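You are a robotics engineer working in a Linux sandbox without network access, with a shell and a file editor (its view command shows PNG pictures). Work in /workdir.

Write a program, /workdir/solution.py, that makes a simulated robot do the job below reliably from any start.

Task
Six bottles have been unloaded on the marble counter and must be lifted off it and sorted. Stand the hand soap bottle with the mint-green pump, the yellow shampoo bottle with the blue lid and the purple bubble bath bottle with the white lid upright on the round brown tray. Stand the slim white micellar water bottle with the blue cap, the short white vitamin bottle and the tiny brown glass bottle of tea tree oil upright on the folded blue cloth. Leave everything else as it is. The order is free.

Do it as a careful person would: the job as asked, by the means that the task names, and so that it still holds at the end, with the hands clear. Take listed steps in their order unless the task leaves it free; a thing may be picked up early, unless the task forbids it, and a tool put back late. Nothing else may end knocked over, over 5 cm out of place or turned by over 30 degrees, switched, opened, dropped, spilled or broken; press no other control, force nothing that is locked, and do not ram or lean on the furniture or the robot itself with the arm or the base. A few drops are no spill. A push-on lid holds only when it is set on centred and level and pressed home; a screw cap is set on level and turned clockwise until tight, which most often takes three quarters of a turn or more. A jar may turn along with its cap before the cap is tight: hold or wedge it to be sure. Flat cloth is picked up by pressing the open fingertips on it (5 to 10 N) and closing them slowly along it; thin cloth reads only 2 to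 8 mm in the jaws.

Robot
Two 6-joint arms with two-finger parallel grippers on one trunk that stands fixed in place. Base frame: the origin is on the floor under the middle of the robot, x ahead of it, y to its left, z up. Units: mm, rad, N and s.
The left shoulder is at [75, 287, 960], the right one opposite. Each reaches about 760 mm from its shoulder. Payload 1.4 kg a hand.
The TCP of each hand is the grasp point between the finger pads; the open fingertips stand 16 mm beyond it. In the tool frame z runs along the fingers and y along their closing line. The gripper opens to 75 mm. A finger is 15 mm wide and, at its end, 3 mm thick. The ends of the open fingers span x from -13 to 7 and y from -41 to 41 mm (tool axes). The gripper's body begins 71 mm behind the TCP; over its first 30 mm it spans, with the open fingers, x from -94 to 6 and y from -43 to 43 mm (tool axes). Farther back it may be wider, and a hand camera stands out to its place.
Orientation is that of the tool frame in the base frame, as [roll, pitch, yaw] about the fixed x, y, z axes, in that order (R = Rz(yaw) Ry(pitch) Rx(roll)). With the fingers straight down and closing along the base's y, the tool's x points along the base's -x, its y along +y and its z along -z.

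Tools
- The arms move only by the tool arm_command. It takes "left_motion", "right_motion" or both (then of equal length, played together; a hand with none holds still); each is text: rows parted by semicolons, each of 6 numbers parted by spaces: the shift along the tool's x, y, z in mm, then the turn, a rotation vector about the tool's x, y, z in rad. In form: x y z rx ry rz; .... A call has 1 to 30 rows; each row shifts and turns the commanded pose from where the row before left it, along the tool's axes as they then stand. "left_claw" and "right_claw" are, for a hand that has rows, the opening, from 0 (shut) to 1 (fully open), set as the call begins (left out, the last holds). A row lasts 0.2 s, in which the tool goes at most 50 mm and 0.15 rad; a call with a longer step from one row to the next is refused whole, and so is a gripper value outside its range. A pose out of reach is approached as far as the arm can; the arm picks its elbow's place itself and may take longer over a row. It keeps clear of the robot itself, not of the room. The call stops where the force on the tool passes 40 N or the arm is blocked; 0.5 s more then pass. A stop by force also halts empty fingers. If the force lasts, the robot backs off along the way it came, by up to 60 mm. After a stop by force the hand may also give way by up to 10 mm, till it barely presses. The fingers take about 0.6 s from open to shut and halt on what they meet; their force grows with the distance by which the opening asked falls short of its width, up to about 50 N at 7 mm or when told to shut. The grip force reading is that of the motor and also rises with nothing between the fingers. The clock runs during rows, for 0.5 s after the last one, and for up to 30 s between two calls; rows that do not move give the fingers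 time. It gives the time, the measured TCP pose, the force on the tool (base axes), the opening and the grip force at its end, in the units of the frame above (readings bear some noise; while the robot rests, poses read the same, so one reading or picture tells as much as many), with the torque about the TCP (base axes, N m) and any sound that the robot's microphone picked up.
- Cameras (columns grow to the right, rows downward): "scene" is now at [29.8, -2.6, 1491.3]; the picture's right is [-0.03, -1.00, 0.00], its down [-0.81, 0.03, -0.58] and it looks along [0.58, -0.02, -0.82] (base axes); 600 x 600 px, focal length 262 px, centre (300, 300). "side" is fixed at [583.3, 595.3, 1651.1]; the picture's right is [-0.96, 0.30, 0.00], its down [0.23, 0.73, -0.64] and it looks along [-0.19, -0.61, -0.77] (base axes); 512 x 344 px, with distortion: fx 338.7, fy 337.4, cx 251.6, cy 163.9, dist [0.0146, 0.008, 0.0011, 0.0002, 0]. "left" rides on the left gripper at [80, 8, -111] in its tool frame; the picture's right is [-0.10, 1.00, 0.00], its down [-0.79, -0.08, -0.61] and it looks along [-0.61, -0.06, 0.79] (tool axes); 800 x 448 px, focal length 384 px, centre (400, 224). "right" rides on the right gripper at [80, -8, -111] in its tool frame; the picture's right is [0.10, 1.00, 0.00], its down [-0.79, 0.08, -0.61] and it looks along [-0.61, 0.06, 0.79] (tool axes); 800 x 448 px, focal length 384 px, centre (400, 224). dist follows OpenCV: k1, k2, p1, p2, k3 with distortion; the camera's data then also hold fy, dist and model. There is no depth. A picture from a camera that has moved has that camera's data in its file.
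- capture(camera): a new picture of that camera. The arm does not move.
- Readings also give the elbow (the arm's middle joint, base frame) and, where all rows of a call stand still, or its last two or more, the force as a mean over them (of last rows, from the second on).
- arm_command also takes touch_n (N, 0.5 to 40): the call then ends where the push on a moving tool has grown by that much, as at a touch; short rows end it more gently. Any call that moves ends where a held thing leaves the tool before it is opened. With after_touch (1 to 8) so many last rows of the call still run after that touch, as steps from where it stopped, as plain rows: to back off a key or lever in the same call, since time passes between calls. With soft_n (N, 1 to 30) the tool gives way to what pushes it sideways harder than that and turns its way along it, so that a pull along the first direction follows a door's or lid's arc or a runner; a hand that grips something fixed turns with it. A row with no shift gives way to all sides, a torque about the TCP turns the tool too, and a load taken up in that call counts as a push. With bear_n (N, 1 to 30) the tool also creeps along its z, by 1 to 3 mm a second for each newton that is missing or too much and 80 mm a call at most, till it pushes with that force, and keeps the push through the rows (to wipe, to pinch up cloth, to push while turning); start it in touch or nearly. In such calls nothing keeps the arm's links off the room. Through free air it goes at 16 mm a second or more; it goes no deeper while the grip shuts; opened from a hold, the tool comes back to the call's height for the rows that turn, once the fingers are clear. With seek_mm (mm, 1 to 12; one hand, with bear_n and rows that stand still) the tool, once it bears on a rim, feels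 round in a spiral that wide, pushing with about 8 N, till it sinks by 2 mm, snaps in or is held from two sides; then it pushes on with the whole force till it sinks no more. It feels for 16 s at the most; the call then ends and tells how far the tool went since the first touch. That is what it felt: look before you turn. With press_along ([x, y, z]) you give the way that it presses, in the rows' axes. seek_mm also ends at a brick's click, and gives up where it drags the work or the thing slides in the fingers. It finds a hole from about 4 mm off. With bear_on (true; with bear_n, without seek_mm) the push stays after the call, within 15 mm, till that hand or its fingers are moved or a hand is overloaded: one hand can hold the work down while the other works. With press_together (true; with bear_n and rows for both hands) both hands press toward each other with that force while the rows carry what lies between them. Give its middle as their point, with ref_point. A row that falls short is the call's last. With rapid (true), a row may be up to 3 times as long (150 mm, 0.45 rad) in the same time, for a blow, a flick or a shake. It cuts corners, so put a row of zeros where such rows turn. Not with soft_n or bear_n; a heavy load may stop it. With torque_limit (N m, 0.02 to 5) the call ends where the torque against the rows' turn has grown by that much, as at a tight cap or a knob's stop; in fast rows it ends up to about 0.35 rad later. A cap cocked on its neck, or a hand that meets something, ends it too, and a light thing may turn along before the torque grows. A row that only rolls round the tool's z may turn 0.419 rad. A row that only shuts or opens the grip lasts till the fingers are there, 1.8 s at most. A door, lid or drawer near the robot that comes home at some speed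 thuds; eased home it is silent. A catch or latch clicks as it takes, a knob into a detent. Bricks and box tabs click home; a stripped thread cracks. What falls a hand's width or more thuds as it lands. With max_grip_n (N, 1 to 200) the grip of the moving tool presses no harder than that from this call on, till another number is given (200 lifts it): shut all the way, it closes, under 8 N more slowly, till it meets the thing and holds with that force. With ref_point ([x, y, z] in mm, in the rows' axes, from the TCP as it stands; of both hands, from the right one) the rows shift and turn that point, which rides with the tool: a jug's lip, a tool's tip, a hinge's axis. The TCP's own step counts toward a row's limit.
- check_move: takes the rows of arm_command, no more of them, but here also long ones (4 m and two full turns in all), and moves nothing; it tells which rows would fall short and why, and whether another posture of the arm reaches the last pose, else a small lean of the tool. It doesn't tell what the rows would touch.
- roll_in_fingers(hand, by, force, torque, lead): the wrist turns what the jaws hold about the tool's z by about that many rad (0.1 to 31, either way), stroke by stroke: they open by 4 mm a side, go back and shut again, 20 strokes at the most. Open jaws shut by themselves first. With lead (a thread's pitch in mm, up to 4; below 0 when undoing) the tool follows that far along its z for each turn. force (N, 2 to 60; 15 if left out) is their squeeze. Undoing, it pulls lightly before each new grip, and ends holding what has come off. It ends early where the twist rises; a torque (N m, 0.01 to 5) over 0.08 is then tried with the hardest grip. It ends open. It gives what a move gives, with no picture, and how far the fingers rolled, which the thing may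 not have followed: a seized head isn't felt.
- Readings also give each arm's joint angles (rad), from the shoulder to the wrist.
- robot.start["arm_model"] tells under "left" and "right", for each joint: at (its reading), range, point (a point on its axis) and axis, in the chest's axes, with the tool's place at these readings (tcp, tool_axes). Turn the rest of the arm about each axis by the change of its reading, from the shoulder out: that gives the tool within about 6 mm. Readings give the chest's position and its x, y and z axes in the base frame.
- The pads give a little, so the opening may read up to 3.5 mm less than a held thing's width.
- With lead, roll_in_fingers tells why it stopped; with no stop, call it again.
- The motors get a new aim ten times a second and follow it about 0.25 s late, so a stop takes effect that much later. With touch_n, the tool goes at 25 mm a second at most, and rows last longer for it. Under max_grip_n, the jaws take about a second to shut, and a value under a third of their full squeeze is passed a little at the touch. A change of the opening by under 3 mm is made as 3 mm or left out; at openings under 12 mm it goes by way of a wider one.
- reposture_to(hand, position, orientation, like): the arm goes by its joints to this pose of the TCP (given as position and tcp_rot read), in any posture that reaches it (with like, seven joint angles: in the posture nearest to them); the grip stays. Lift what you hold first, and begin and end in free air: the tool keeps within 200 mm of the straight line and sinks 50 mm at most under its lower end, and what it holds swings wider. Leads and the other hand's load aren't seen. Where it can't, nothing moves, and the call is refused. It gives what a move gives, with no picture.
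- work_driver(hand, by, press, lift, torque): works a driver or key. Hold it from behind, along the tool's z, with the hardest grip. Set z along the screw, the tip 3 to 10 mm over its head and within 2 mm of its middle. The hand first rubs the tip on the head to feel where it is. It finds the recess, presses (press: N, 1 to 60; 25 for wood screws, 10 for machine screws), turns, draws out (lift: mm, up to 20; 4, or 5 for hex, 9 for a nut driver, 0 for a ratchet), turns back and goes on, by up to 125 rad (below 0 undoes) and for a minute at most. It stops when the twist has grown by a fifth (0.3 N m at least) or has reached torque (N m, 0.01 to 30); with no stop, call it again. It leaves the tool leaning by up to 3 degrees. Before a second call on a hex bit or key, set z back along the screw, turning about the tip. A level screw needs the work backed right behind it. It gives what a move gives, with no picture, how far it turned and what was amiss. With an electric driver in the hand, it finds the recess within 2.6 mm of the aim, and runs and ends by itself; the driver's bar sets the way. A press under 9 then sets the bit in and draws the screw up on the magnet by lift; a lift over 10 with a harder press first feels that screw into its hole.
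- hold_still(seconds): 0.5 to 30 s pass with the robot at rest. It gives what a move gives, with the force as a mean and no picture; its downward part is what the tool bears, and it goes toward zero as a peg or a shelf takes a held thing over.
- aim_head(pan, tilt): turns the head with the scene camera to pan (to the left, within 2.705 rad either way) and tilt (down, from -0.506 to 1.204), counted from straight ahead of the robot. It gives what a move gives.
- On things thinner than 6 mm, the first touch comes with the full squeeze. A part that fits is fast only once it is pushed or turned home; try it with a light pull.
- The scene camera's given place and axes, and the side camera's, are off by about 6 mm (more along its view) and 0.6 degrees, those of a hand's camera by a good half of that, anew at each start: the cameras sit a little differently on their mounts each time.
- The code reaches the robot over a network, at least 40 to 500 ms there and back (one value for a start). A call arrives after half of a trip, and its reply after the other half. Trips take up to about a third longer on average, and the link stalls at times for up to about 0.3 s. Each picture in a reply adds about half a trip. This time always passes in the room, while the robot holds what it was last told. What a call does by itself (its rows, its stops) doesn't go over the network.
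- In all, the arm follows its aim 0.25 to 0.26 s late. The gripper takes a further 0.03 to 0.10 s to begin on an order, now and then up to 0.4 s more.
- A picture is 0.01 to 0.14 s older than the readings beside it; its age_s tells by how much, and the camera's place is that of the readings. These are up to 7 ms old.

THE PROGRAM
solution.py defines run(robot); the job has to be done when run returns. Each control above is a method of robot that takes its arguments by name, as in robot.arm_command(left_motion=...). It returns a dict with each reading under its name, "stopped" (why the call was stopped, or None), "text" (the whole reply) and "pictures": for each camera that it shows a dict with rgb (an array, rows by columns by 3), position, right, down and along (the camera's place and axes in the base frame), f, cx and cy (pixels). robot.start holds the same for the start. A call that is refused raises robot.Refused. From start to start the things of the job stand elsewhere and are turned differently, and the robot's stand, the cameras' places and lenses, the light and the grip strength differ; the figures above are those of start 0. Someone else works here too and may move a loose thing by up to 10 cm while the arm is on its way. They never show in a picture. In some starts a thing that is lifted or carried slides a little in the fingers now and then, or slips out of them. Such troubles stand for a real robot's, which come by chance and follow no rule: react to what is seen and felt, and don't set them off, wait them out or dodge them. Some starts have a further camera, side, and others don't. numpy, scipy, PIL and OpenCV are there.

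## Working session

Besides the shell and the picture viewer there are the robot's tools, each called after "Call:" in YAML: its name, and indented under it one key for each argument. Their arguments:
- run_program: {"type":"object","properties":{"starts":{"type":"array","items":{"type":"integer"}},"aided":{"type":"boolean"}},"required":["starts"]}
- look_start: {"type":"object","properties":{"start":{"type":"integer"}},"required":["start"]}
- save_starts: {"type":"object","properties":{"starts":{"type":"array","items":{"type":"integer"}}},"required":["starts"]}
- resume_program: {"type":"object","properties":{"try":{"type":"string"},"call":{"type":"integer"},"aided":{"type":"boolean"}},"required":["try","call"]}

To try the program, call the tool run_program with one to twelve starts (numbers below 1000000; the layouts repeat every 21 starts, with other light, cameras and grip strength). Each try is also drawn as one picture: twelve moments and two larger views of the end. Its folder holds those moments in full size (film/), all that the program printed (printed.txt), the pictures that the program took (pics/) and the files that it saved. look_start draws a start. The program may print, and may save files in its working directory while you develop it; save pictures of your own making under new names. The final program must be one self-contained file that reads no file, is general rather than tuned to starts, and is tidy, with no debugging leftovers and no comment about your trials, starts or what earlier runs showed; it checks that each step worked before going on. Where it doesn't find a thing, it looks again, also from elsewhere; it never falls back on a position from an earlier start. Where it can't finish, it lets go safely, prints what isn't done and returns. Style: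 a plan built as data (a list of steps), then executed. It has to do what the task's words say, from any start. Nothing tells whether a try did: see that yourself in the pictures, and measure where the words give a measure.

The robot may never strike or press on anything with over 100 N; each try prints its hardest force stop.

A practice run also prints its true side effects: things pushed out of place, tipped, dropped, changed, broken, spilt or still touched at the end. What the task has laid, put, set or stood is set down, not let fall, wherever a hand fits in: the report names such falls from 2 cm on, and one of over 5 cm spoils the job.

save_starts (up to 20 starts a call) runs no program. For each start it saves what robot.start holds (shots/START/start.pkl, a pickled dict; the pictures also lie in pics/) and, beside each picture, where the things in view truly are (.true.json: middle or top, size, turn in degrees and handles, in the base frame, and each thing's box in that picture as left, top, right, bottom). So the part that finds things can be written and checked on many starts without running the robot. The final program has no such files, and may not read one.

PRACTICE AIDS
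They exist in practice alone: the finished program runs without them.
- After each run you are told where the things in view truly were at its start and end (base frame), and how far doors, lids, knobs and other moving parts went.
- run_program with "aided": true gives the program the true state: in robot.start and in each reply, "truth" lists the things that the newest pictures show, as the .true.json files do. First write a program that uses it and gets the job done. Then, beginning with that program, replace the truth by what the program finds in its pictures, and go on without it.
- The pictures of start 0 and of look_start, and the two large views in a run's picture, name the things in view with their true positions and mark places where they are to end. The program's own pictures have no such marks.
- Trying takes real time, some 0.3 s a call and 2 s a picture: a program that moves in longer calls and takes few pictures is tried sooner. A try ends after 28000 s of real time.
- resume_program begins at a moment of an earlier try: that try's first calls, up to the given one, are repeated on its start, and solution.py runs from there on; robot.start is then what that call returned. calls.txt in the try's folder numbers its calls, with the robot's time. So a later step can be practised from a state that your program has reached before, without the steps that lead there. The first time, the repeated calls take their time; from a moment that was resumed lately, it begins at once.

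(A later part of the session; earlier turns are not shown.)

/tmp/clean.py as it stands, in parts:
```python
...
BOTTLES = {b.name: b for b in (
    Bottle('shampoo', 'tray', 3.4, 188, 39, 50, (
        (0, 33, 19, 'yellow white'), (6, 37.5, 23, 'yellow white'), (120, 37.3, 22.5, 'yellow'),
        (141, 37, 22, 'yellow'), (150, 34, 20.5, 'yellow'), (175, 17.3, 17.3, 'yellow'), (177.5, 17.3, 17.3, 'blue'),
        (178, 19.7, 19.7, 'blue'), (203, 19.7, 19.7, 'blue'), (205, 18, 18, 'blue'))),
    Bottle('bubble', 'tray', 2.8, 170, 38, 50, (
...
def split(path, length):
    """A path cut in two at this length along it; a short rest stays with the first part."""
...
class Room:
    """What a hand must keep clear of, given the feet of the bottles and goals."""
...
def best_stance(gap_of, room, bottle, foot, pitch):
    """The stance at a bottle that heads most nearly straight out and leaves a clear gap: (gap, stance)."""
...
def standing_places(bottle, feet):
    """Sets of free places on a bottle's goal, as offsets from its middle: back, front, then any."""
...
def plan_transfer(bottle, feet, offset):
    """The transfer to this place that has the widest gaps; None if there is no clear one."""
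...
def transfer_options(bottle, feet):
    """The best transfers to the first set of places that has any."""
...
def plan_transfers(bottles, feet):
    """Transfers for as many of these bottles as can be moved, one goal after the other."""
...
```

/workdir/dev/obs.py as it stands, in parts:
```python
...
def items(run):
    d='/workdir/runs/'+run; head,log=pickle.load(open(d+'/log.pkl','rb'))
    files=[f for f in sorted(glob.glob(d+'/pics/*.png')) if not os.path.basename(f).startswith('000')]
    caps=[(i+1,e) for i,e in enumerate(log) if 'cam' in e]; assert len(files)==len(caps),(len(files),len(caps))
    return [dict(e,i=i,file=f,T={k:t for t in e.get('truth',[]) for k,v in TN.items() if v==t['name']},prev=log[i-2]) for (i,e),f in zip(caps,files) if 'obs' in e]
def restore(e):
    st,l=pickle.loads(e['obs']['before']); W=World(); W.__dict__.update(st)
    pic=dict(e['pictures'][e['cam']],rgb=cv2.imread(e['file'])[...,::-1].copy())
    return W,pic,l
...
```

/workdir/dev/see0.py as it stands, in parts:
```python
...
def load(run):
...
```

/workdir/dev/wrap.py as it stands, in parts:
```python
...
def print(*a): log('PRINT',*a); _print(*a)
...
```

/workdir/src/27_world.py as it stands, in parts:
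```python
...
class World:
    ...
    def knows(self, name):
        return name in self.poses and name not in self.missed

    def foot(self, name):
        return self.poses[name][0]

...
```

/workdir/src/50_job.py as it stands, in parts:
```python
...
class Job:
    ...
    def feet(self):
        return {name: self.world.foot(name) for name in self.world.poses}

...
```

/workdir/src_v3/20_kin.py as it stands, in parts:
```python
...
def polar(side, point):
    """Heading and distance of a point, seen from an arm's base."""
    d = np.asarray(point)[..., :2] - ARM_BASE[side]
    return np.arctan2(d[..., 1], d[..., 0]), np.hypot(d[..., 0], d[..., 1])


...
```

View /workdir/runs/014_start49/pics/086_right.png

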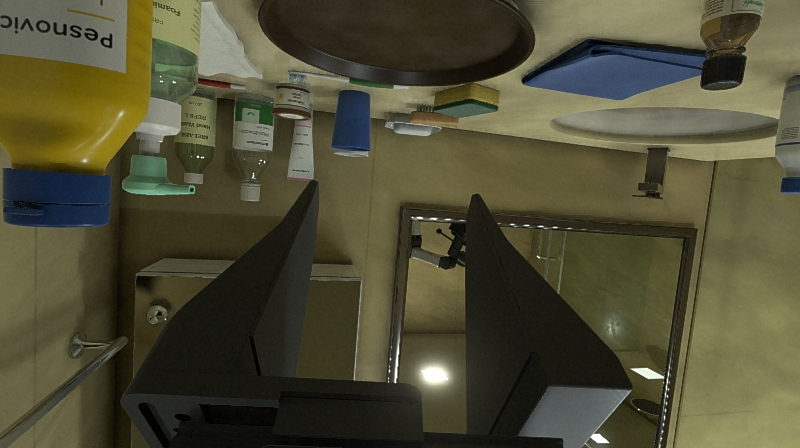

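```bash
cd /workdir; export OMP_NUM_THREADS=1; cat > dev/td.py <<'E'
import pickle,glob,sys,numpy as np
from scipy.spatial.transform import Rotation as R
np.set_printoptions(precision=1,suppress=True,linewidth=220)
def downs(pref):
    for f in sorted(glob.glob('/workdir/runs/%s*/log.pkl'%pref)):
        head,log=pickle.load(open(f,'rb')); last={}; seq=None
        for i,e in enumerate(log):
            if 'cam' in e: continue
            s='left' if 'left_motion' in e['args'] else 'right'
            rows=np.array([r.split() for r in e['args'][s+'_motion'].split(';')],float)
            A=R.from_euler('xyz',e[s+'_tcp_rot']).as_matrix(); P=np.array(e[s+'_position']); pit=np.degrees(np.arccos(-A[2,2]))
            d=A@rows.sum(0)[:3]; n=np.linalg.norm(d)
            isdown=len(rows)==1 and s+'_claw' not in e['args'] and 2.7<n<10.5 and d[2]<-0.9*n and e[s+'_opening']<70 and e['tag'].startswith('set down')
            if isdown:
                if seq is None: seq=[(0,*last[s])]
                seq.append((n,P,pit,e[s+'_contact_force'][2]))
            elif seq is not None:
                yield f.split('/')[-2],i,e['tag'],seq; seq=None
            last[s]=(P,pit,e[s+'_contact_force'][2])
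if __name__=='__main__':
    for pref in sys.argv[1:]:
        for run,i,tag,seq in downs(pref):
            c=np.array([q[0] for q in seq]); z=np.array([q[1][2] for q in seq]); p=np.array([q[2] for q in seq])
            print(run[-2:],i,tag[10:13],'lag',np.cumsum(c)[1:]-(z[0]-z[1:]),'above',(z-z[-1])[1:-1],'dp %.1f'%(p[-1]-p[0]),'dxy %.0f'%np.linalg.norm(seq[-1][1][:2]-seq[0][1][:2]))
E
python dev/td.py 013 014 | cut -c1-200
```

```text
39 55 bub lag [-3.4 -6.2 -4.  -3.1 -2.8 -0.3  2.8] above [24.4 11.6  6.8  3.1  0.4 -0.1] dp 0.5 dxy 3
39 105 sha lag [-0.6  2.   0.1  2.6  5.2  8.1] above [10.1  7.1  1.1  0.6  0.2] dp 1.7 dxy 6
39 150 soa lag [1.6 3.2 1.7 3.5 3.3 3.5 3.6 6.3 9.3] above [34.9 26.3 14.6 10.3  6.3  3.5  0.5  0.1] dp 0.7 dxy 5
39 190 vit lag [ 4.5  5.8  6.1  4.4  7.1 10.3] above [20.8 12.1  5.4  0.1 -0.2] dp 0.9 dxy 5
39 232 oil lag [ 2.4 -0.5  0.7  1.5  1.   3.6  6.5] above [22.8  9.8  6.3  4.   0.5  0.1] dp 0.7 dxy 3
39 270 mic lag [ 4.1  2.3  3.6  3.8  4.6  5.6  8.8 11.8] above [22.7 10.9  7.1  4.1  1.8 -0.2  0. ] dp 1.3 dxy 6
40 55 sha lag [ 0.2 -4.9 -4.7 -2.6 -1.9 -0.4  2.2  5. ] above [28.7 13.6  6.2  4.4  2.1  0.6  0.2] dp 0.5 dxy 3
40 106 bub lag [ 0.4 -2.9 -0.9 -0.5  0.3  0.   2.6  5.5] above [32.2 18.9 11.4  6.1  3.8  0.5  0.1] dp 0.6 dxy 3
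40 152 soa lag [ 3.2  4.4  5.   5.3  4.8  5.2  7.4 10.7] above [32.1 23.1 13.4  7.2  3.3  0.7 -0.2] dp 0.8 dxy 6
40 198 oil lag [-0.2  2.6  2.   2.1  4.5  7.3] above [16.5 10.2  3.7  0.8  0.2] dp 0.5 dxy 4
40 238 vit lag [ 7.   3.2  6.1  5.3  6.3  7.8 10.8 13.5] above [25.5 11.7  8.9  3.8  1.8  0.3  0.3] dp 1.7 dxy 6
40 277 mic lag [4.1 2.9 3.5 3.4 3.4 6.3 9.2] above [23.1 11.9  6.6  3.2  0.2  0.1] dp 1.2 dxy 5
41 55 sha lag [-4.8 -3.9  0.8 -0.4  0.4  3.1  6.2] above [24.  14.9 10.5  2.4  0.2 -0.1] dp 0.7 dxy 2
41 103 bub lag [-1.7  1.5  3.   2.2  1.4  4.3  6.7] above [27.  20.2 11.7  4.5  0.7  0.6] dp 0.5 dxy 1
41 148 soa lag [ 0.4  4.5  5.3  6.6  5.7  5.6  6.8  9.8 12.7] above [32.3 26.2 16.9 10.5  5.2  2.   0.2  0.1] dp 1.1 dxy 6
41 191 vit lag [ 1.4  5.4  5.6  6.   7.6  9.8 13.3] above [16.3 11.2  4.8  1.7  0.3 -0.5] dp 1.5 dxy 7
41 235 oil lag [-0.1 -0.2 -3.1 -0.3  2.5] above [14.1  6.8  0.5  0.2] dp 0.1 dxy 1
41 272 mic lag [4.2 4.4 5.8 3.8 5.8 9. ] above [20.1 10.3  6.3  0.9 -0.1] dp 1.3 dxy 4
42 52 bub lag [-3.  -3.6 -0.7 -2.8  0.1  3.4] above [23.4 12.8  7.5 -0.2 -0.3] dp 0.5 dxy 5
42 98 sha lag [-0.6 -4.8 -7.6 -5.2 -4.2 -1.9  0.8  3.3] above [28.5 14.4  4.1  3.5  1.5  0.8  0.5] dp 0.4 dxy 4
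42 144 soa lag [ 4.5  6.4  6.8  5.2  6.3  6.8  7.4 10.3 13.4] above [33.6 25.3 15.4  7.2  5.2  2.6  0.1  0. ] dp 1.4 dxy 7
42 188 vit lag [ 3.9  3.9  4.4  4.9  6.7  9.1 12. ] above [19.1  9.1  4.5  1.9  0.7  0.1] dp 1.7 dxy 6
42 233 oil lag [ 0.6  0.5 -0.4  0.7  2.1  4.5  7.4] above [20.5 10.4  4.2  2.3  0.7  0.1] dp 0.8 dxy 4
42 274 mic lag [0.5 1.3 0.4 1.3 2.4 5.3 8. ] above [19.3 10.5  4.5  2.3  0.4  0.3] dp 0.5 dxy 2
43 53 bub lag [-3.1 -1.9 -3.9 -3.7 -2.   1.4] above [24.2 15.4  4.3  0.9 -0.4] dp 0.2 dxy 3
43 103 sha lag [-2.7 -3.6 -2.5  0.4  2.8] above [8.8 2.6 0.7 0.6] dp 1.0 dxy 4
43 148 soa lag [ 3.9  5.5  4.7  5.2  6.1  5.2  5.7  8.2 11. ] above [36.5 27.9 16.9 10.2  7.4  3.4  0.9  0.3] dp 1.0 dxy 6
43 193 oil lag [ 4.   3.9  4.   3.6  5.3  8.1 11.6] above [20.6 10.5  4.5  1.  -0.3 -0.5] dp 1.2 dxy 5
43 234 mic lag [ 4.7  4.2  5.3  6.3  4.7  7.2 10.6] above [24.  13.5  7.7  4.8  0.1 -0.4] dp 1.7 dxy 7
43 272 vit lag [ 2.9  6.2  4.9  4.9  5.2  7.5 10.6] above [21.6 14.9  6.4  3.3  0.6 -0.1] dp 0.8 dxy 6
44 59 sha lag [-6.6 -5.9 -5.1 -6.3 -3.  -1.3  1.8  4.6] above [23.6 14.3  6.9  1.2  1.5  0.2  0.2] dp 1.0 dxy 4
44 106 bub lag [ 0.2 -0.6 -0.6 -3.1 -0.3  1.5  4.2  7.2] above [29.7 18.9  9.1  1.8  1.6  0.3  0. ] dp 1.6 dxy 7
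44 149 soa lag [ 3.8  2.6  3.7  3.5  3.1  3.2  4.4  7.8 10.5] above [35.8 24.3 15.2  8.5  4.9  1.9  0.1  0.4] dp 1.5 dxy 5
44 190 oil lag [1.7 6.  4.1 3.  6.1 8.4] above [20.  14.3  4.7  0.6  0.7] dp 0.5 dxy 4
44 230 mic lag [-0.3 -1.3 -0.4  0.2  0.1  2.7  6.3] above [19.9  8.9  5.3  2.9 -0.2 -0.6] dp 0.9 dxy 4
44 270 vit lag [ 2.2  4.2  4.8  5.7  5.2  7.2 10.3] above [18.8 11.6  6.6  4.4  0.9 -0.1] dp 0.7 dxy 8
45 55 bub lag [-1.3 -0.4  0.5  0.6  1.5  1.9  4.5  7.4] above [29.2 20.  10.9  5.3  3.1  0.5  0.1] dp 0.8 dxy 2
45 136 sha lag [ 0.   3.8  3.   5.8  6.   8.8 11.5] above [13.9 10.1  3.6  3.4  0.5  0.3] dp 1.3 dxy 1
45 179 soa lag [0.1 3.6 2.9 3.3 3.7 3.5 5.6 8.8] above [31.  24.3 13.4  7.1  4.1  0.8 -0.2] dp 0.6 dxy 5
45 221 vit lag [ 6.4  7.8  6.1  8.5 10.4 13.  16.1] above [19.  10.4  2.1  1.5  0.4 -0.1] dp 1.5 dxy 6
45 264 oil lag [ 2.7  6.6  5.5  6.1  5.6  8.  11.4] above [21.1 15.   6.3  3.7  0.2 -0.4] dp 1.4 dxy 4
45 315 mic lag [-2.  -0.2 -1.7  0.5  1.3  4.2  7. ] above [13.6  8.9  3.3  2.5  0.3  0.2] dp 0.7 dxy 3
46 55 bub lag [-2.2 -5.1 -5.6 -3.2 -1.1  1.7  4.4  7.  10. ] above [22.7  9.9  2.6  1.8  0.9  0.7  0.4  0. ] dp 1.8 dxy 6
46 102 sha lag [-4.3 -1.5 -1.4 -0.2  2.5  5. ] above [9.5 6.7 2.6 0.8 0.5] dp 1.3 dxy 5
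46 147 soa lag [ 1.6  6.1  4.7  4.7  5.5  5.2  5.9  8.5 11.6] above [32.9 27.2 15.6  8.8  6.2  2.9  0.5  0. ] dp 1.2 dxy 7
46 191 mic lag [-1.2 -0.3  0.7  1.8  4.7  7.8] above [7.4 4.  2.  0.1 0. ] dp 1.1 dxy 5
46 236 oil lag [ 2.2  5.4  4.7  4.5  4.9  7.8 11.4] above [19.5 12.7  5.3  2.1 -0.5 -0.6] dp 1.4 dxy 8
46 275 vit lag [ 3.9  3.8  3.4  4.5  5.5  8.3 11.3] above [20.9 10.7  4.3  2.3  0.3  0.1] dp 1.0 dxy 5
47 58 sha lag [-5.1 -7.5 -7.1 -7.2 -4.9 -2.3  1. ] above [24.2 11.8  4.9  0.9  0.2 -0.2] dp 0.3 dxy 3
47 105 bub lag [-0.2 -2.1 -0.3  0.6 -0.7  1.2  4.3  5.8  8.7 11.6] above [28.7 16.8 10.9  7.   2.7  1.6  1.7  0.2  0.1] dp 1.3 dxy 5
47 149 soa lag [ 2.3  4.1  3.9  5.8  6.   5.8  6.9  9.8 12.9] above [33.4 25.  14.5  9.5  5.3  2.1  0.1 -0.1] dp 1.0 dxy 7
47 188 vit lag [ 5.1  3.6  4.5  4.3  5.2  7.4 11. ] above [22.9 11.3  6.   2.3  0.2 -0.6] dp 1.1 dxy 4
47 232 oil lag [-0.1  6.1  5.5  4.8  6.8  9.6 12.5] above [17.1 14.   5.6  1.3  0.3  0.1] dp 0.9 dxy 6
47 272 mic lag [ 3.9  4.7  4.2  4.4  4.5  6.2  9.4 12.2] above [23.5 14.3  7.1  4.3  1.4  0.   0.2] dp 1.3 dxy 6
48 55 bub lag [-0.3 -0.5  1.4  1.2  1.1  3.9  6.4] above [27.8 17.6  9.8  3.8  0.7  0.5] dp 0.7 dxy 3
48 100 sha lag [ 0.1 -0.3 -4.3 -2.4 -3.  -0.   2.8] above [29.5 19.1  5.1  3.8  0.2  0.2] dp 0.4 dxy 4
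48 145 soa lag [2.4 1.8 2.7 2.5 2.7 2.4 3.7 6.6 9.5] above [34.9 24.  14.6  8.4  5.5  2.1  0.4  0.2] dp 1.1 dxy 7
48 191 oil lag [-1.8 -1.8 -1.1 -1.   2.1  4.8] above [12.5  5.8  3.1  0.2  0.3] dp 0.6 dxy 4
48 235 mic lag [3.2 2.8 3.3 3.8 3.6 6.5 8.9] above [21.7 11.3  6.4  3.9  0.7  0.6] dp 0.6 dxy 4
48 270 vit lag [ 4.2  3.4  4.2  3.2  4.9  7.8 10.7] above [21.1 10.2  5.6  1.6  0.2  0.1] dp 0.9 dxy 6
49 59 bub lag [-1.6 -1.7 -2.5  1.4 11.7 21.3 30.5 40.1 48.9 57.4 65.8 74.1 82.1 90.  97.7] above [30.9 20.8 10.   3.9  4.1  3.7  2.9  2.8  2.   1.4  1.   0.8  0.5  0.3] dp 15.0 dxy 34
49 69 bub lag [-0.9  0.7  2.5  2.8  2.7  3.5  4.8  7.6 10.8] above [34.  25.5 17.3  8.6  4.   1.8  0.  -0.2] dp 1.4 dxy 1
49 177 sha lag [ 0.3 -3.3 -3.1 -2.8 -1.8  1.1  4.3] above [28.3 14.7  6.1  1.9 -0.1 -0.2] dp 0.9 dxy 6
49 223 soa lag [-2.  -1.7 -0.2 -0.2 -0.2  0.7  3.9  6.9] above [24.  14.1  9.1  5.   2.  -0.1  0. ] dp 1.0 dxy 3
49 417 oil lag [ 3.7  3.2  4.1 12.4 22.3 31.7 41.2 50.5] above [22.  11.5  2.4  0.6  0.8  0.4  0.3] dp 7.7 dxy 24
49 427 oil lag [ 8.4 10.5  9.6  9.4  9.5  9.6 10.2 13.  15.7] above [41.3 33.3 22.3 12.   6.   3.   0.6  0.3] dp 2.1 dxy 6
49 531 oil lag [-2.5 -2.8 -1.7 -1.3  1.4  4.7] above [11.4  4.6  2.7  0.1 -0.2] dp 0.7 dxy 2
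49 642 mic lag [-0.4  1.8  1.8  2.2  2.2  5.4  8.4] above [19.1 11.4  5.5  2.8 -0.2  0. ] dp 0.8 dxy 1
49 687 vit lag [2.9 2.5 2.8 2.9 4.  7.1 9.5] above [20.9 10.4  5.4  2.4  0.5  0.6] dp 1.1 dxy 5
50 61 sha lag [ 1.6 -2.  -1.9  3.9 13.3 22.9 32.5 41.8 51.4] above [29.8 16.2  6.3  2.1  1.5  1.1  0.7  0. ] dp 8.8 dxy 22
50 70 sha lag [-2.5 -0.5  2.1  1.8  2.7  2.6  5.1  7.8] above [32.2 24.1 16.6  7.3  4.   0.8  0.3] dp 0.9 dxy 1
50 151 mic lag [ 5.7  3.4  4.8  4.6  6.8  9.4 12.4] above [20.3  8.   4.5  1.2  0.4  0. ] dp 1.3 dxy 5
50 216 oil lag [ 3.7  4.3  4.3 10.5 19.5 28.4 36.9 45.3] above [23.7 14.3  4.2  0.4  0.5  0.5  0.2] dp 6.7 dxy 24
50 227 oil lag [3.9 3.  3.3 2.6 2.6 3.2 3.1 5.6 8.4] above [43.2 32.2 22.5 11.7  6.3  3.9  0.8  0.3] dp 0.8 dxy 6
50 290 oil lag [-0.2 -0.9 -0.1  0.5  2.1  5.   7.6] above [17.7  7.7  4.3  1.9  0.5  0.4] dp 1.1 dxy 4
50 348 sha lag [-2.1 -4.5 -4.8 -2.7 -2.9 -2.6  0.   2.6] above [29.  16.6  8.4  6.7  3.5  0.8  0.4] dp 0.2 dxy 3
50 400 bub lag [-0.4  0.8  4.3  4.6  3.9  6.7  8.5 11.7] above [19.4 11.   9.1  5.   1.3  1.  -0.2] dp 1.5 dxy 3
50 445 soa lag [ 4.3  6.   5.3  6.7  6.3  6.8  7.5  9.6 12.8] above [34.5 26.  15.1 10.1  5.8  3.2  0.8 -0.1] dp 1.8 dxy 7
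50 482 vit lag [ 4.8  4.2  5.   5.8  4.5  7.  10.5] above [23.3 12.7  7.1  4.4  0.1 -0.4] dp 0.8 dxy 5
51 55 sha lag [-3.3 -3.9 -3.8  2.5 12.5 22.3 32.  41.7] above [25.3 14.7  4.8  1.   1.   0.7  0.4] dp 5.8 dxy 10
51 64 sha lag [-1.7  1.2  1.4  1.6  1.7  1.6  3.8  6.8] above [32.9 25.8 15.9  7.9  4.   0.9  0. ] dp 0.5 dxy 2
51 119 sha lag [-1.1 -1.1  0.2  2.5  4.5  7.   9.7 12.8 16.1] above [23.2 13.2  5.2  2.2  0.5  0.  -0.3 -0.2] dp 2.4 dxy 5
51 193 bub lag [-0.5 -0.6 -0.9 -0.5  2.1  2.   4.   7.5] above [29.2 19.   8.7  4.1  3.6  0.5 -0.5] dp 0.8 dxy 2
51 240 soa lag [1.3 0.8 1.3 2.1 1.6 1.6 4.1 7.4] above [32.5 21.9 12.2  7.1  3.3  0.3 -0.3] dp 0.8 dxy 4
51 290 oil lag [ 5.7  4.1  4.9  3.9  5.2  7.8 11. ] above [24.1 12.5  6.6  1.9  0.2 -0.2] dp 1.3 dxy 4
51 343 vit lag [ 3.8  7.3  5.3  5.6  6.   8.1 11. ] above [22.5 16.   6.3  3.6  1.   0.1] dp 1.3 dxy 6
51 389 mic lag [ 1.5  6.7  4.   4.7  5.   7.2 10.1] above [21.4 16.6  6.   3.7  1.   0.1] dp 0.7 dxy 6
52 88 bub lag [ 4.   1.8  4.4  4.6 13.9 23.3 32.8 42.2 50.9 60.1] above [32.6 20.4 13.   3.1  2.4  1.8  1.3  1.   0. ] dp 8.7 dxy 18
52 98 bub lag [-0.7  2.8  2.6  3.2  2.7  3.1  4.8  7.4 10.6] above [33.7 27.1 16.8  9.1  4.2  1.6  0.2 -0.2] dp 1.1 dxy 1
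52 144 bub lag [-1.6  2.3  0.4  1.1  1.8  3.4  6.5  9. ] above [26.7 20.6  8.7  4.1  1.8  0.4  0.5] dp 1.1 dxy 3
52 195 sha lag [0.2 2.  2.5 3.9 2.9 5.6 8.5] above [19.9 11.7  6.2  4.4  0.4  0.1] dp 1.1 dxy 2
52 244 soa lag [ 3.   3.4  3.1  3.8  3.8  4.   5.7  8.1 11.4] above [33.4 23.7 13.2  7.9  4.6  1.8  0.4 -0.2] dp 1.1 dxy 6
52 289 mic lag [-0.6  6.4  5.  13.  23.1 32.1 42.3 51.8] above [16.2 13.2  1.7 -0.3  0.2 -0.6  0.2] dp 6.8 dxy 19
52 300 mic lag [10.  12.1 11.3 11.7 11.7 11.4 11.9 13.9 16.8 19.7] above [42.6 34.6 23.7 14.   7.4  3.8  1.3  0.2  0.1] dp 2.6 dxy 5
52 354 oil lag [ 6.5  4.8  6.5  5.6  6.8  9.6 13. ] above [23.2 11.5  6.7  1.6 -0.2 -0.4] dp 1.9 dxy 7
52 406 mic lag [ 4.   6.2  5.3  4.8  6.6  9.6 12.8] above [20.6 12.8  4.7  1.1 -0.1 -0.1] dp 1.0 dxy 4
```

```bash
cd /workdir; export OMP_NUM_THREADS=1; python - <<'E'
import sys; sys.path.insert(0,'dev')
from td import *
n=0; worst=[]; first=[]
for pref in ['009','010','011','012','013','014']:
  for run,i,tag,seq in downs(pref):
    c=np.array([q[0] for q in seq]); z=np.array([q[1][2] for q in seq]); lag=np.cumsum(c)-(z[0]-z); ab=z-z[-1]
    if len(lag)<4: continue
    n+=1
    free=ab[3:]>2.5
    if free.any() and lag[-1]<30: worst.append(((lag[3:]-lag[2])[free].max(),run,i))
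    k=np.nonzero(lag[3:]-lag[2]>9)[0]
    if len(k) and lag[-1]<30: first.append((ab[3+k[0]],run,i))
print(n,sorted(worst)[-8:]); print(len(first),sorted(first)[-8:])
E
grep -n "PRINT\|MOVED\|down in\|END" runs/014_start52/out.txt | cut -c1-200; tail -30 runs/014_start52/out.txt | cut -c1-160
```

```text
276 [(np.float64(3.8038239866636516), '010_start14', 194), (np.float64(3.8444039851484533), '014_start50', 400), (np.float64(4.670364632009033), '013_start41', 55), (np.float64(4.901468058786147), '011_start30', 95), (np.float64(5.204294906926176), '010_start16', 131), (np.float64(5.717957704432038), '011_start29', 153), (np.float64(5.855642961890066), '010_start16', 89), (np.float64(10.096590399307662), '011_start29', 253)]
48 [(np.float64(0.0), '014_start49', 69), (np.float64(0.0), '014_start50', 151), (np.float64(0.0), '014_start50', 400), (np.float64(0.10000000000002274), '013_start47', 105), (np.float64(0.1999999999999318), '011_start26', 56), (np.float64(0.1999999999999318), '011_start27', 54), (np.float64(0.39999999999997726), '013_start46', 55), (np.float64(8.399999999999977), '011_start29', 253)]
15:PRINT lift (bubble) failed: the right arm was stopped: stopped in row 7 (right hand): the held thing left the tool; the commanded pose is now the measured one
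18:PRINT fault shift bubble [ 40.3 -38.9   0. ]
20:PRINT approach (bubble) failed: the bottle has moved
28:PRINT fault shift tray [ 15.6 -50.5   0. ]
37:PRINT fault floor
38:    down in 10 at 18.3 force [1.4, -0.4, 5.7]
39:PRINT set down (bubble) failed: what the bottle met is not at the height of the tray
40:    down in 9 at -0.4 force [-0.7, -1.0, 2.4]
56:    down in 8 at 1.9 force [1.0, 0.1, -0.3]
75:    down in 8 at 0.2 force [1.7, 0.2, -0.4]
78:PRINT fault shift soap [50.5 15.6  0. ]
80:PRINT approach (soap) failed: the bottle has moved
94:    down in 9 at -1.4 force [-1.1, -0.9, 0.2]
103:PRINT fault shift cloth [ -1.5 -46.1   0. ]
110:PRINT fault floor
111:    down in 8 at 19.0 force [2.8, -1.4, 4.3]
112:PRINT set down (micellar) failed: what the bottle met is not at the height of the cloth
113:    down in 10 at -0.9 force [-1.2, -0.5, 3.2]
114:   MOVED 305 cloth [685.0, 74.0, 810.0] [705.0, 68.0, 810.0] 0 at set down (micellar) [513.7, 250.6, 877.3] [299.2, -321.9, 1068.8]
119:PRINT fault shift oil [-61.3 -38.2   0. ]
121:PRINT approach (oil) failed: the bottle has moved
134:    down in 7 at 1.4 force [2.8, -1.8, 2.1]
135:   MOVED 359 cloth [705.0, 68.0, 810.0] [711.0, 66.0, 810.0] 0 at withdraw (oil) [611.5, 74.6, 864.1] [298.4, -320.9, 1066.9]
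138:PRINT size up (micellar) failed: there is no room to move it
140:PRINT fault shift micellar [ 56.9 -41.6   0. ]
142:PRINT approach (micellar) failed: the bottle has moved
157:    down in 7 at 1.5 force [0.8, 0.5, 1.2]
165:PRINT Not done: the vitamin bottle does not stand on the cloth.
166:END 430 calls, time 675.2 sha 65/0 bub 61/0 soa 51/0 mic 50/0 oil 40/0 vit 302/0
361 size up (micellar)     1.1s sha=5 bub=3 soa=7 mic=4 oil=4 vit=4 tra=2 clo=0 m0.99/0.90
PRINT size up (micellar) failed: there is no room to move it
363 size up (micellar)     0.9s sha=4 bub=3 soa=7 mic=4 oil=4 vit=4 tra=1 clo=1
PRINT fault shift micellar [ 56.9 -41.6   0. ]
366 approach (micellar)    1.0s sha=5 bub=3 soa=7 mic=5 oil=4 vit~4 tra~1 clo~1 m0.88/0.81
PRINT approach (micellar) failed: the bottle has moved
368 size up (micellar)     0.8s sha=4 bub=3 soa=8 mic=5 oil=4 vit=4 tra=1 clo=1 m0.90/0.92
370 approach (micellar)    0.8s sha=5 bub=3 soa=7 mic=4 oil=4 vit~3 tra~1 clo=2 m0.88/0.83
372 approach (micellar)    0.7s sha=5 bub=3 soa=8 mic=4 oil=4 vit=3 tra~1 clo~2 m0.88/0.69
374 approach (micellar)    0.8s sha=6 bub=4 soa=9 mic=4 oil=4 vit=4 tra~1 clo~2 m0.91/0.65
376 approach (micellar)    0.8s sha=6 bub=4 soa=9 mic=4 oil=4 vit=4 tra~1 clo~2 m0.92/0.72
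381 grip (micellar)        0.8s sha=7 bub=4 soa=9 mic=3 oil=4 vit~4 tra~1 clo~2 m0.93/0.80
384 grip (micellar)        0.9s sha=9 bub=5 soa=9 mic? oil=4 vit~4 tra~1 clo~2 tip 0 slide 0.0 open 44.6 foot 1 true 0 tilt 0 dxy [2.6 1.6]
387 lift (micellar)        0.8s sha=8 bub=7 soa=11 mic? oil=4 vit~4 tra~1 clo~2 tip 0 slide 0.0 open 44.6 foot 34 true 33 tilt 1 dxy [1.4 2.7]
390 carry (micellar)       0.8s sha=8 bub=8 soa=10 mic? oil=3 vit~4 tra~1 clo~2 tip 0 slide 0.0 open 44.6 foot 49 true 48 tilt 0 dxy [3.7 2. ]
391 HEAD carry (micellar)  0.3s clo=3 0.97/0.95/0.93
394 carry (micellar)       0.7s sha=8 bub=9 soa=9 mic? oil=3 vit~4 tra~1 clo~3 tip -1 slide -0.5 open 44.6 foot 48 true 46 tilt 0 dxy [4.8 0.3]
395 HEAD carry (micellar)  0.3s clo=4 0.99/0.92/0.71
398 carry (micellar)       1.1s sha~8 bub=8 soa~9 mic? oil=3 vit~4 tra~1 clo~4 tip -1 slide -0.5 open 44.6 foot 48 true 47 tilt 0 dxy [ 4.7 -0.4]
399 HEAD carry (micellar)  0.3s clo=4 0.99/0.92/0.60
    down in 7 at 1.5 force [0.8, 0.5, 1.2]
411 withdraw (micellar)    0.6s sha=7 bub=9 soa=10 mic=4 oil=3 vit~4 tra~1 clo~2 m0.93/0.78
414 inspect (tray)         0.8s sha=5 bub=4 soa=5 mic=5 oil=4 vit~5 tra=2 clo=2 m0.91/0.59
417 inspect (cloth)        0.7s sha~5 bub=3 soa=6 mic=3 oil=3 vit~5 tra=2 clo=2 m0.94/0.85
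420 inspect (tray)         1.0s sha=4 bub=3 soa=5 mic=3 oil=3 vit~5 tra=2 clo=1 m0.91/0.59
423 inspect (cloth)        0.6s sha~4 bub=3 soa=5 mic=3 oil=3 vit~5 tra=1 clo=1 m0.94/0.85
426 inspect (tray)         1.1s sha=4 bub=2 soa=4 mic=3 oil=3 vit~5 tra=2 clo=1 m0.92/0.63
429 inspect (cloth)        0.7s sha~4 bub=2 soa=5 mic=3 oil=3 vit~5 tra=1 clo=1 m0.94/0.85
PRINT Not done: the vitamin bottle does not stand on the cloth.
END 430 calls, time 675.2 sha 65/0 bub 61/0 soa 51/0 mic 50/0 oil 40/0 vit 302/0
```

```bash
cd /workdir; export OMP_NUM_THREADS=1 OPENBLAS_NUM_THREADS=1; python dev/td.py 011_start29 | cut -c1-200; cat dev/obs.py; sed -n 1,80p src/27_world.py
```

```text
29 56 mic lag [4.1 2.5 3.3 2.4 5.2 8. ] above [20.4  8.8  4.3  0.4  0.2] dp 0.7 dxy 3
29 105 sha lag [-12.   -9.2 -12.9 -10.5  -8. ] above [14.9 10.   1.   0.4] dp -0.4 dxy 2
29 153 bub lag [-0.1 -3.8 -2.1 -0.   1.2  1.9  1.9  4.9  7.8] above [30.8 17.1 10.6  7.7  5.4  3.1  0.1  0.1] dp 1.3 dxy 6
29 193 soa lag [ 4.5  5.6  5.6  5.9  5.9  7.1  6.8  9.8 13.1] above [34.4 25.3 15.1  8.6  5.   3.1 -0.2 -0.3] dp 1.5 dxy 7
29 253 oil lag [ 4.9  8.6 12.2 15.6 18.7 18.6 18.  20.5 23.2] above [23.7 17.4 12.6  9.9  8.4  4.4  0.8  0.3] dp 1.8 dxy 6
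29 291 vit lag [1.4 1.  2.  1.5 4.  6.7] above [18.1  8.   4.3  0.8  0.3] dp 0.8 dxy 4
"""load observed states of a run: exec this; items(run) -> list of dicts"""
import sys,pickle,glob,json,os,time
exec(''.join(open(f).read() for f in sorted(glob.glob('/workdir/src/*.py'))))
sys.path.insert(0,'/workdir'); from sheet import sheet
np.set_printoptions(precision=1,suppress=True,linewidth=200)
TN={'soap':'hand soap bottle','shampoo':'junior shampoo bottle','bubble':'bubble bath bottle','micellar':'micellar water bottle','vitamin':'pill bottle','oil':'oil dropper bottle','tray':'round tray','cloth':'folded cleaning cloth'}
def items(run):
    d='/workdir/runs/'+run; head,log=pickle.load(open(d+'/log.pkl','rb'))
    files=[f for f in sorted(glob.glob(d+'/pics/*.png')) if not os.path.basename(f).startswith('000')]
    caps=[(i+1,e) for i,e in enumerate(log) if 'cam' in e]; assert len(files)==len(caps),(len(files),len(caps))
    return [dict(e,i=i,file=f,T={k:t for t in e.get('truth',[]) for k,v in TN.items() if v==t['name']},prev=log[i-2]) for (i,e),f in zip(caps,files) if 'obs' in e]
def restore(e):
    st,l=pickle.loads(e['obs']['before']); W=World(); W.__dict__.update(st)
    pic=dict(e['pictures'][e['cam']],rgb=cv2.imread(e['file'])[...,::-1].copy())
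    return W,pic,l
def draw(view,name,pose,im,col):
    for p in view.contour(name,pose)[1]: cv2.circle(im,tuple(int(round(v)) for v in p),1,col,-1)
# --------------------------------------------------------------------------
# What is known of the room and of the robot's own errors
# --------------------------------------------------------------------------

# A hand's error: six joint offsets, a fixed shift, and a twist that differs from pose to pose.
HAND_DOUBT = np.array([*np.radians([0.6, 0.4, 0.6, 3.0, 2.0, 3.0]), 2, 2, 2, 1.5, 1.5, 1.5, *np.radians([0.3] * 3)])
SCENE_DOUBT = np.array([7, 7, 7, *np.radians([0.7] * 3)])
ZEROED_AT = stance_at('left', 0.0, 350, 1030, 0.0)      # where the joint offsets shift the tool least
FINGER_EDGE = np.array([(2.0, 17, -25), (2.8, 8.1, -5.3), (5.6, 3.2, 15.2), (5.6, 0, 15.2), (-6.4, 0, 13.6),
                        (-42, 0, -38.5)])
SEARCH_X, SEARCH_Y = (330, 790), (-550, 590)
SEARCH_FROM_Z = 1090.0      # a lower camera sees the counter too flatly to search all over it


def joint_effects(side, pose):
    """The tool's twist for a unit turn of each joint."""
    _, pivots, hinges = posture(side, *pose)
    return np.vstack([np.cross(hinges, pose[0] - pivots).T, hinges.T])


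def hand_error_map(side, pose):
    """The matrix that takes a hand's error parameters to its twist at this pose."""
    joints = joint_effects(side, pose)
    joints[:3] -= joint_effects('left', (ZEROED_AT[:3], tool_axes('left', ZEROED_AT)))[:3]
    return np.hstack([joints, np.eye(6, 3), np.eye(6)])


def hand_parts(side, opening):
    """Corners of the parts of a hand that its own camera sees, in the tool frame."""
    finger = np.array([*FINGER_EDGE[1:], (1, 32, -54), (-52, 0, -62), (-40, 32, -66)]) + [0, opening / 2, 0]
    slide = np.array([(x, opening / 2 + y, z) for x, z in ((-2, -58), (4, -80)) for y in (-34, 35)])
    rail = np.array([(x, y, z) for x, z in ((-14, -62), (10, -85)) for y in (-45, 45)])
    return [finger, finger * [1, -1, 1], slide * [1, 1 if side == 'left' else -1, 1], rail]


def find_mount(pictures, mount, opening):
    """A hand camera's pose in the tool frame, corrected by where the pictures show the open fingers."""
    view = View(pictures[0], mount)
    tone = np.mean([View(picture, mount).hues[..., 0] for picture in pictures], axis=0)
    pieces = [np.linspace(a, b, n + 2)[1:-1] for a, b, n in zip(FINGER_EDGE, FINGER_EDGE[1:], (5, 8, 3, 5, 12))]
    spans = np.concatenate([np.gradient(piece, axis=0) for piece in pieces])
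    points = np.concatenate(pieces) + [0, opening / 2, 0]
    points, spans = np.concatenate([points, points * [1, -1, 1]]), np.concatenate([spans, spans * [-1, 1, -1]])
    normals = unit(view.project(points + 0.01 * spans) - view.project(points))[:, ::-1] * [-1, 1]
    shift, grid = np.zeros(3), np.array(list(itertools.product(range(-6, 7), repeat=3))) * [1, 1, 1.6] @ mount[1].T
    for step, width in ((1.3, 4), (0.45, 2), (0.15, 1)):
        shifts = shift + step * grid
        pixels = view.project(points - shifts[:, None])
        contrast = np.tanh(2.5 * (sample(tone, pixels + width * normals) - sample(tone, pixels - width * normals)))
        shift = shifts[contrast.mean(1).argmax()]
    return mount[0] + shift, mount[1]


def grid_of(xs, ys, zs=(0.0,)):
    return np.array(list(itertools.product(xs, ys, zs)), float)


class Load:
    """A bottle in the jaws. The marks on it in a first picture tell later how it has slid and tipped."""

    def __init__(self, bottle, pose):
        self.bottle, self.gripped = bottle, pose    # in the tool frame
        self.slide = self.tip = 0.0
        self.marks = self.looks = None

    def pose_for(self, slide, tip):
        foot, axes = self.gripped
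        return composed((np.zeros(3), turn([0, tip, 0])), (foot - slide * axes[:, 2], axes))

    @property
    def pose(self):
        return self.pose_for(self.slide, self.tip)

    @property
    def grip_z(self):
        return -self.pose[0] @ self.pose[1][:, 2]

    @property
    def hang(self):
        """What a stance must be raised by, because the bottle hangs lower than planned."""
```

```bash
cd /workdir; export OMP_NUM_THREADS=1 OPENBLAS_NUM_THREADS=1; cat > /tmp/t.py <<'E'
exec(open('/workdir/dev/obs.py').read())
it=items('014_start52'); W,pic,l=restore(it[-1]); feet={n:W.foot(n) for n in W.poses}
for n,f in feet.items(): print(n,f,W.knows(n),polar('left',f))
b=BOTTLES['vitamin']
print([ (t.name,t.cost) for t in plan_transfers(list(BOTTLES.values()),feet)])
room=Room(feet,'vitamin')
for p in np.radians(np.arange(b.min_pitch,83,4)): print('%.0f'%np.degrees(p),best_stance(grasp_gap,room,b,feet['vitamin'],p)[0])
for offs in standing_places(b,feet):
    print(len(offs))
    for o in offs:
        print(o,[round(best_stance(place_gap,room,b,feet['cloth']+o,p)[0],1) for p in np.radians([46,54,62,70,78])],plan_transfer(b,feet,o))
for n in ('oil','micellar'):
    print(n,feet[n]-feet['cloth'],transfer_options(BOTTLES[n],feet))
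e=[e for e in it if e['i']==361][0]; W,pic,l=restore(e); feet={n:W.foot(n) for n in W.poses}
for n,f in feet.items(): print(n,f,W.knows(n),polar('left',f))
print([ (t.name,t.cost,t.offset) for t in plan_transfers(list(BOTTLES.values()),feet)])
E
python /tmp/t.py; sed -n 1,98p src/20_kin.py
```

```text
vitamin [433.6 180.5 800.1] True (np.float64(-0.3096228301630262), np.float64(392.29842301184584))
tray [ 680.6 -191.4  799.3] True (np.float64(-0.6697942243004397), np.float64(791.6019561972736))
cloth [714.3  64.6 800. ] True (np.float64(-0.3453492866949134), np.float64(695.399736198857))
bubble [ 703.1 -133.1  805. ] True (np.float64(-0.5927437142897247), np.float64(775.3131203839836))
shampoo [ 723.6 -242.8  805.6] True (np.float64(-0.6855278629731145), np.float64(857.3223347202603))
soap [ 633.8 -204.1  802.6] True (np.float64(-0.7207976725909659), np.float64(763.7608310899142))
oil [677.3  75.  819.3] True (np.float64(-0.34955097488990017), np.float64(657.0822594304151))
micellar [734.8 110.2 819.6] True (np.float64(-0.2741213426236941), np.float64(700.9812178140905))
[]
46 22.0
50 22.0
54 22.0
58 22.0
62 11.63025350877433
66 -9.123486831981836
70 -29.568507810522533
74 -49.60520333976706
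78 -69.13595665317825
82 -88.06561588383761
1
[  8.2 -45.3  20. ] [-inf, -inf, -inf, np.float64(-13.6), np.float64(-29.3)] None
0
4
[ 48.5 -17.4  20. ] [-inf, -inf, -inf, -inf, -inf] None
[-17.4 -48.5  20. ] [-inf, -inf, np.float64(-7.9), np.float64(-0.4), np.float64(-29.3)] None
[  9.1 -50.7  20. ] [-inf, -inf, -inf, np.float64(-17.4), np.float64(-29.3)] None
[ 33.3 -39.3  20. ] [-inf, -inf, -inf, -inf, np.float64(-62.3)] None
1
[  4.1 -22.6  20. ] [-inf, -inf, -inf, np.float64(-3.0), np.float64(-29.3)] None
oil [-37.   10.4  19.3] [Transfer(bottle=Bottle(name='oil', goal='cloth', weight=0.6, grip_z=32, grip_width=32, min_pitch=42, profile=((0, 14, 14, 'amber'), (3, 16, 16, 'tan'), (40, 16, 16, 'amber'), (46, 15, 15, 'amber'), (56, 9.7, 9.7, 'amber'), (65, 9.5, 9.5, 'black'), (65.5, 11.4, 11.4, 'black'), (81, 11.4, 11.4, 'black'), (82.6, 10, 10, 'black')), spout=0.0), grasp=array([677.3,  75. , 851.3,   0.5,   1. ]), offset=array([-43.3,  15.6,  20. ]), cost=np.float64(64.48131700797731))]
micellar [20.5 45.7 19.6] [Transfer(bottle=Bottle(name='micellar', goal='cloth', weight=1.7, grip_z=62, grip_width=48, min_pitch=48, profile=((0, 20.5, 20.5, 'white'), (4, 24.2, 24.2, 'white'), (88, 24.2, 24.2, 'white'), (94, 22, 22, 'white'), (111, 11.2, 11.2, 'white'), (117.7, 11.2, 11.2, 'blue'), (118.2, 13.3, 13.3, 'blue'), (134, 13.3, 13.3, 'blue'), (136, 11.5, 11.5, 'blue')), spout=0.0), grasp=array([734.8, 110.2, 881.6,  -0.5,   1.3]), offset=array([17.4, 48.5, 20. ]), cost=np.float64(81.0091279750885)), Transfer(bottle=Bottle(name='micellar', goal='cloth', weight=1.7, grip_z=62, grip_width=48, min_pitch=48, profile=((0, 20.5, 20.5, 'white'), (4, 24.2, 24.2, 'white'), (88, 24.2, 24.2, 'white'), (94, 22, 22, 'white'), (111, 11.2, 11.2, 'white'), (117.7, 11.2, 11.2, 'blue'), (118.2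, 13.3, 13.3, 'blue'), (134, 13.3, 13.3, 'blue'), (136, 11.5, 11.5, 'blue')), spout=0.0), grasp=array([734.8, 110.2, 881.6,  -0.5,   1.3]), offset=array([-17.4, -48.5,  20. ]), cost=np.float64(84.19671446489338))]
vitamin [436.2 177.1 800.3] True (np.float64(-0.31571404730282504), np.float64(395.73970597638777))
tray [ 680.8 -193.2  799.5] True (np.float64(-0.671415603337861), np.float64(792.8804813844287))
cloth [709.5  65.8 800.1] True (np.float64(-0.34604033239108767), np.float64(690.4534935629855))
bubble [ 704.7 -133.4  804.5] True (np.float64(-0.5918989543138816), np.float64(776.8210396185079))
shampoo [ 727.2 -241.5  805.6] True (np.float64(-0.681831567694976), np.float64(859.2968226622429))
soap [ 634.4 -205.2  802.8] True (np.float64(-0.7213981147793164), np.float64(764.9792510749057))
micellar [586.  231.1 800.3] True (np.float64(-0.1302126088265021), np.float64(530.5336584159215))
oil [675.5  77.2 820.2] True (np.float64(-0.34738184036481934), np.float64(654.5648374388019))
[('micellar', np.float64(40.886036388186746), array([17.5, 48.5, 20. ]))]
# --------------------------------------------------------------------------
# Arm geometry
#
# A stance is [x, y, z, swing, pitch]: the grasp point, the hand's heading
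# counted from the line out of the arm's base, and its lean from straight
# down. The jaws close level in every stance.
# --------------------------------------------------------------------------

ARM_BASE = {'left': np.array([60.0, 300.0]), 'right': np.array([60.0, -300.0])}
SHOULDER_Z, SHOULDER_OUT = 960.0, 20.0
UPPER_ARM, FOREARM, ELBOW_STRAIGHT = 264.0, 252.2, 3.382
STEADY_SPAN = 504.0     # from shoulder to wrist; an arm stretched farther sways
WRIST_LINK, HAND_LENGTH, HAND_OFFSET = 74.0, 166.3, 44.0
STIFFNESS = np.array([80.0, 80.0, 80.0, 10.0, 10.0, 10.0]) * 1000   # N mm / rad


def unit(v):
    return v / np.linalg.norm(v, axis=-1, keepdims=True)


def dot(a, b):
    return np.sum(a * b, axis=-1)


def turn(rotvec):
    return Rotation.from_rotvec(rotvec).as_matrix()


def rotvec_of(matrix):
    return Rotation.from_matrix(matrix).as_rotvec()


def level(angle):
    """The horizontal unit vector(s) with this heading."""
    return np.stack([np.cos(angle), np.sin(angle), np.zeros_like(angle)], -1)


def polar(side, point):
    """Heading and distance of a point, seen from an arm's base."""
    d = np.asarray(point)[..., :2] - ARM_BASE[side]
    return np.arctan2(d[..., 1], d[..., 0]), np.hypot(d[..., 0], d[..., 1])


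def stance_at(side, heading, distance, z, pitch, swing=0.0):
    return np.array([*(ARM_BASE[side] + distance * level(heading)[:2]), z, swing, pitch])


def shifted(side, stance, ahead=0.0, up=0.0):
    """The stance moved along the hand's heading and upward, without turning."""
    heading = polar(side, stance)[0] + stance[3]
    point = stance[:3] + ahead * level(heading) + up * UP
    return np.array([*point, heading - polar(side, point)[0], stance[4]])


def tool_axes(side, stances):
    ahead = level(polar(side, stances)[0] + stances[..., 3])
    cos, sin = np.cos(stances[..., 4:]), np.sin(stances[..., 4:])
    return np.stack([-cos * ahead - sin * UP, np.cross(UP, ahead), sin * ahead - cos * UP], -1)


def posture(side, points, axes):
    """For tool poses: the reserve to the joints' stops (1 is ample), and the joints' places and axes."""
    x, z = axes[..., 0], axes[..., 2]
    hand = points - HAND_LENGTH * z - HAND_OFFSET * x
    out = level(polar(side, hand)[0])
    across = np.cross(UP, out)
    link = unit(z - dot(z, across)[..., None] * across)
    wrist = hand - WRIST_LINK * link
    shoulder = np.array([*ARM_BASE[side], SHOULDER_Z]) + SHOULDER_OUT * out
    ahead, above = dot(wrist - shoulder, out), (wrist - shoulder)[..., 2]
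    span = np.hypot(ahead, above)

    def corner(a, b, opposite):
        return np.arccos(np.clip((a * a + b * b - opposite ** 2) / (2 * a * b), -1, 1))

    lean = np.pi / 2 - np.arctan2(above, ahead) - corner(UPPER_ARM, span, FOREARM)
    bend = ELBOW_STRAIGHT - corner(UPPER_ARM, FOREARM, span)
    nod = np.pi / 2 - np.arctan2(link[..., 2], dot(link, out)) - lean - bend
    elbow = shoulder + UPPER_ARM * (np.sin(lean)[..., None] * out + np.cos(lean)[..., None] * UP)
    reserve = np.min([(STEADY_SPAN - span) / 8, (3.14 - bend) / 0.16, (lean + 1.45) / 0.15,
                      (1.57 - np.abs(nod)) / 0.12], axis=0)
    pivots = np.stack([shoulder - SHOULDER_OUT * out, shoulder, elbow, wrist, hand, hand], -2)
    hinges = np.stack([UP + 0 * out, across, across, across, np.cross(link, across), z], -2)
    return reserve, pivots, hinges


def reserve_at(side, stances):
    return posture(side, stances[..., :3], tool_axes(side, stances))[0]


def sag(side, point, axes, weight):
    """Shift and turn of the tool by which the soft joints give under a load."""
    _, pivots, hinges = posture(side, point, axes)
    swept = np.cross(hinges, point - pivots)
    give = -weight * swept[:, 2] / STIFFNESS
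    return give @ swept, give @ hinges
```

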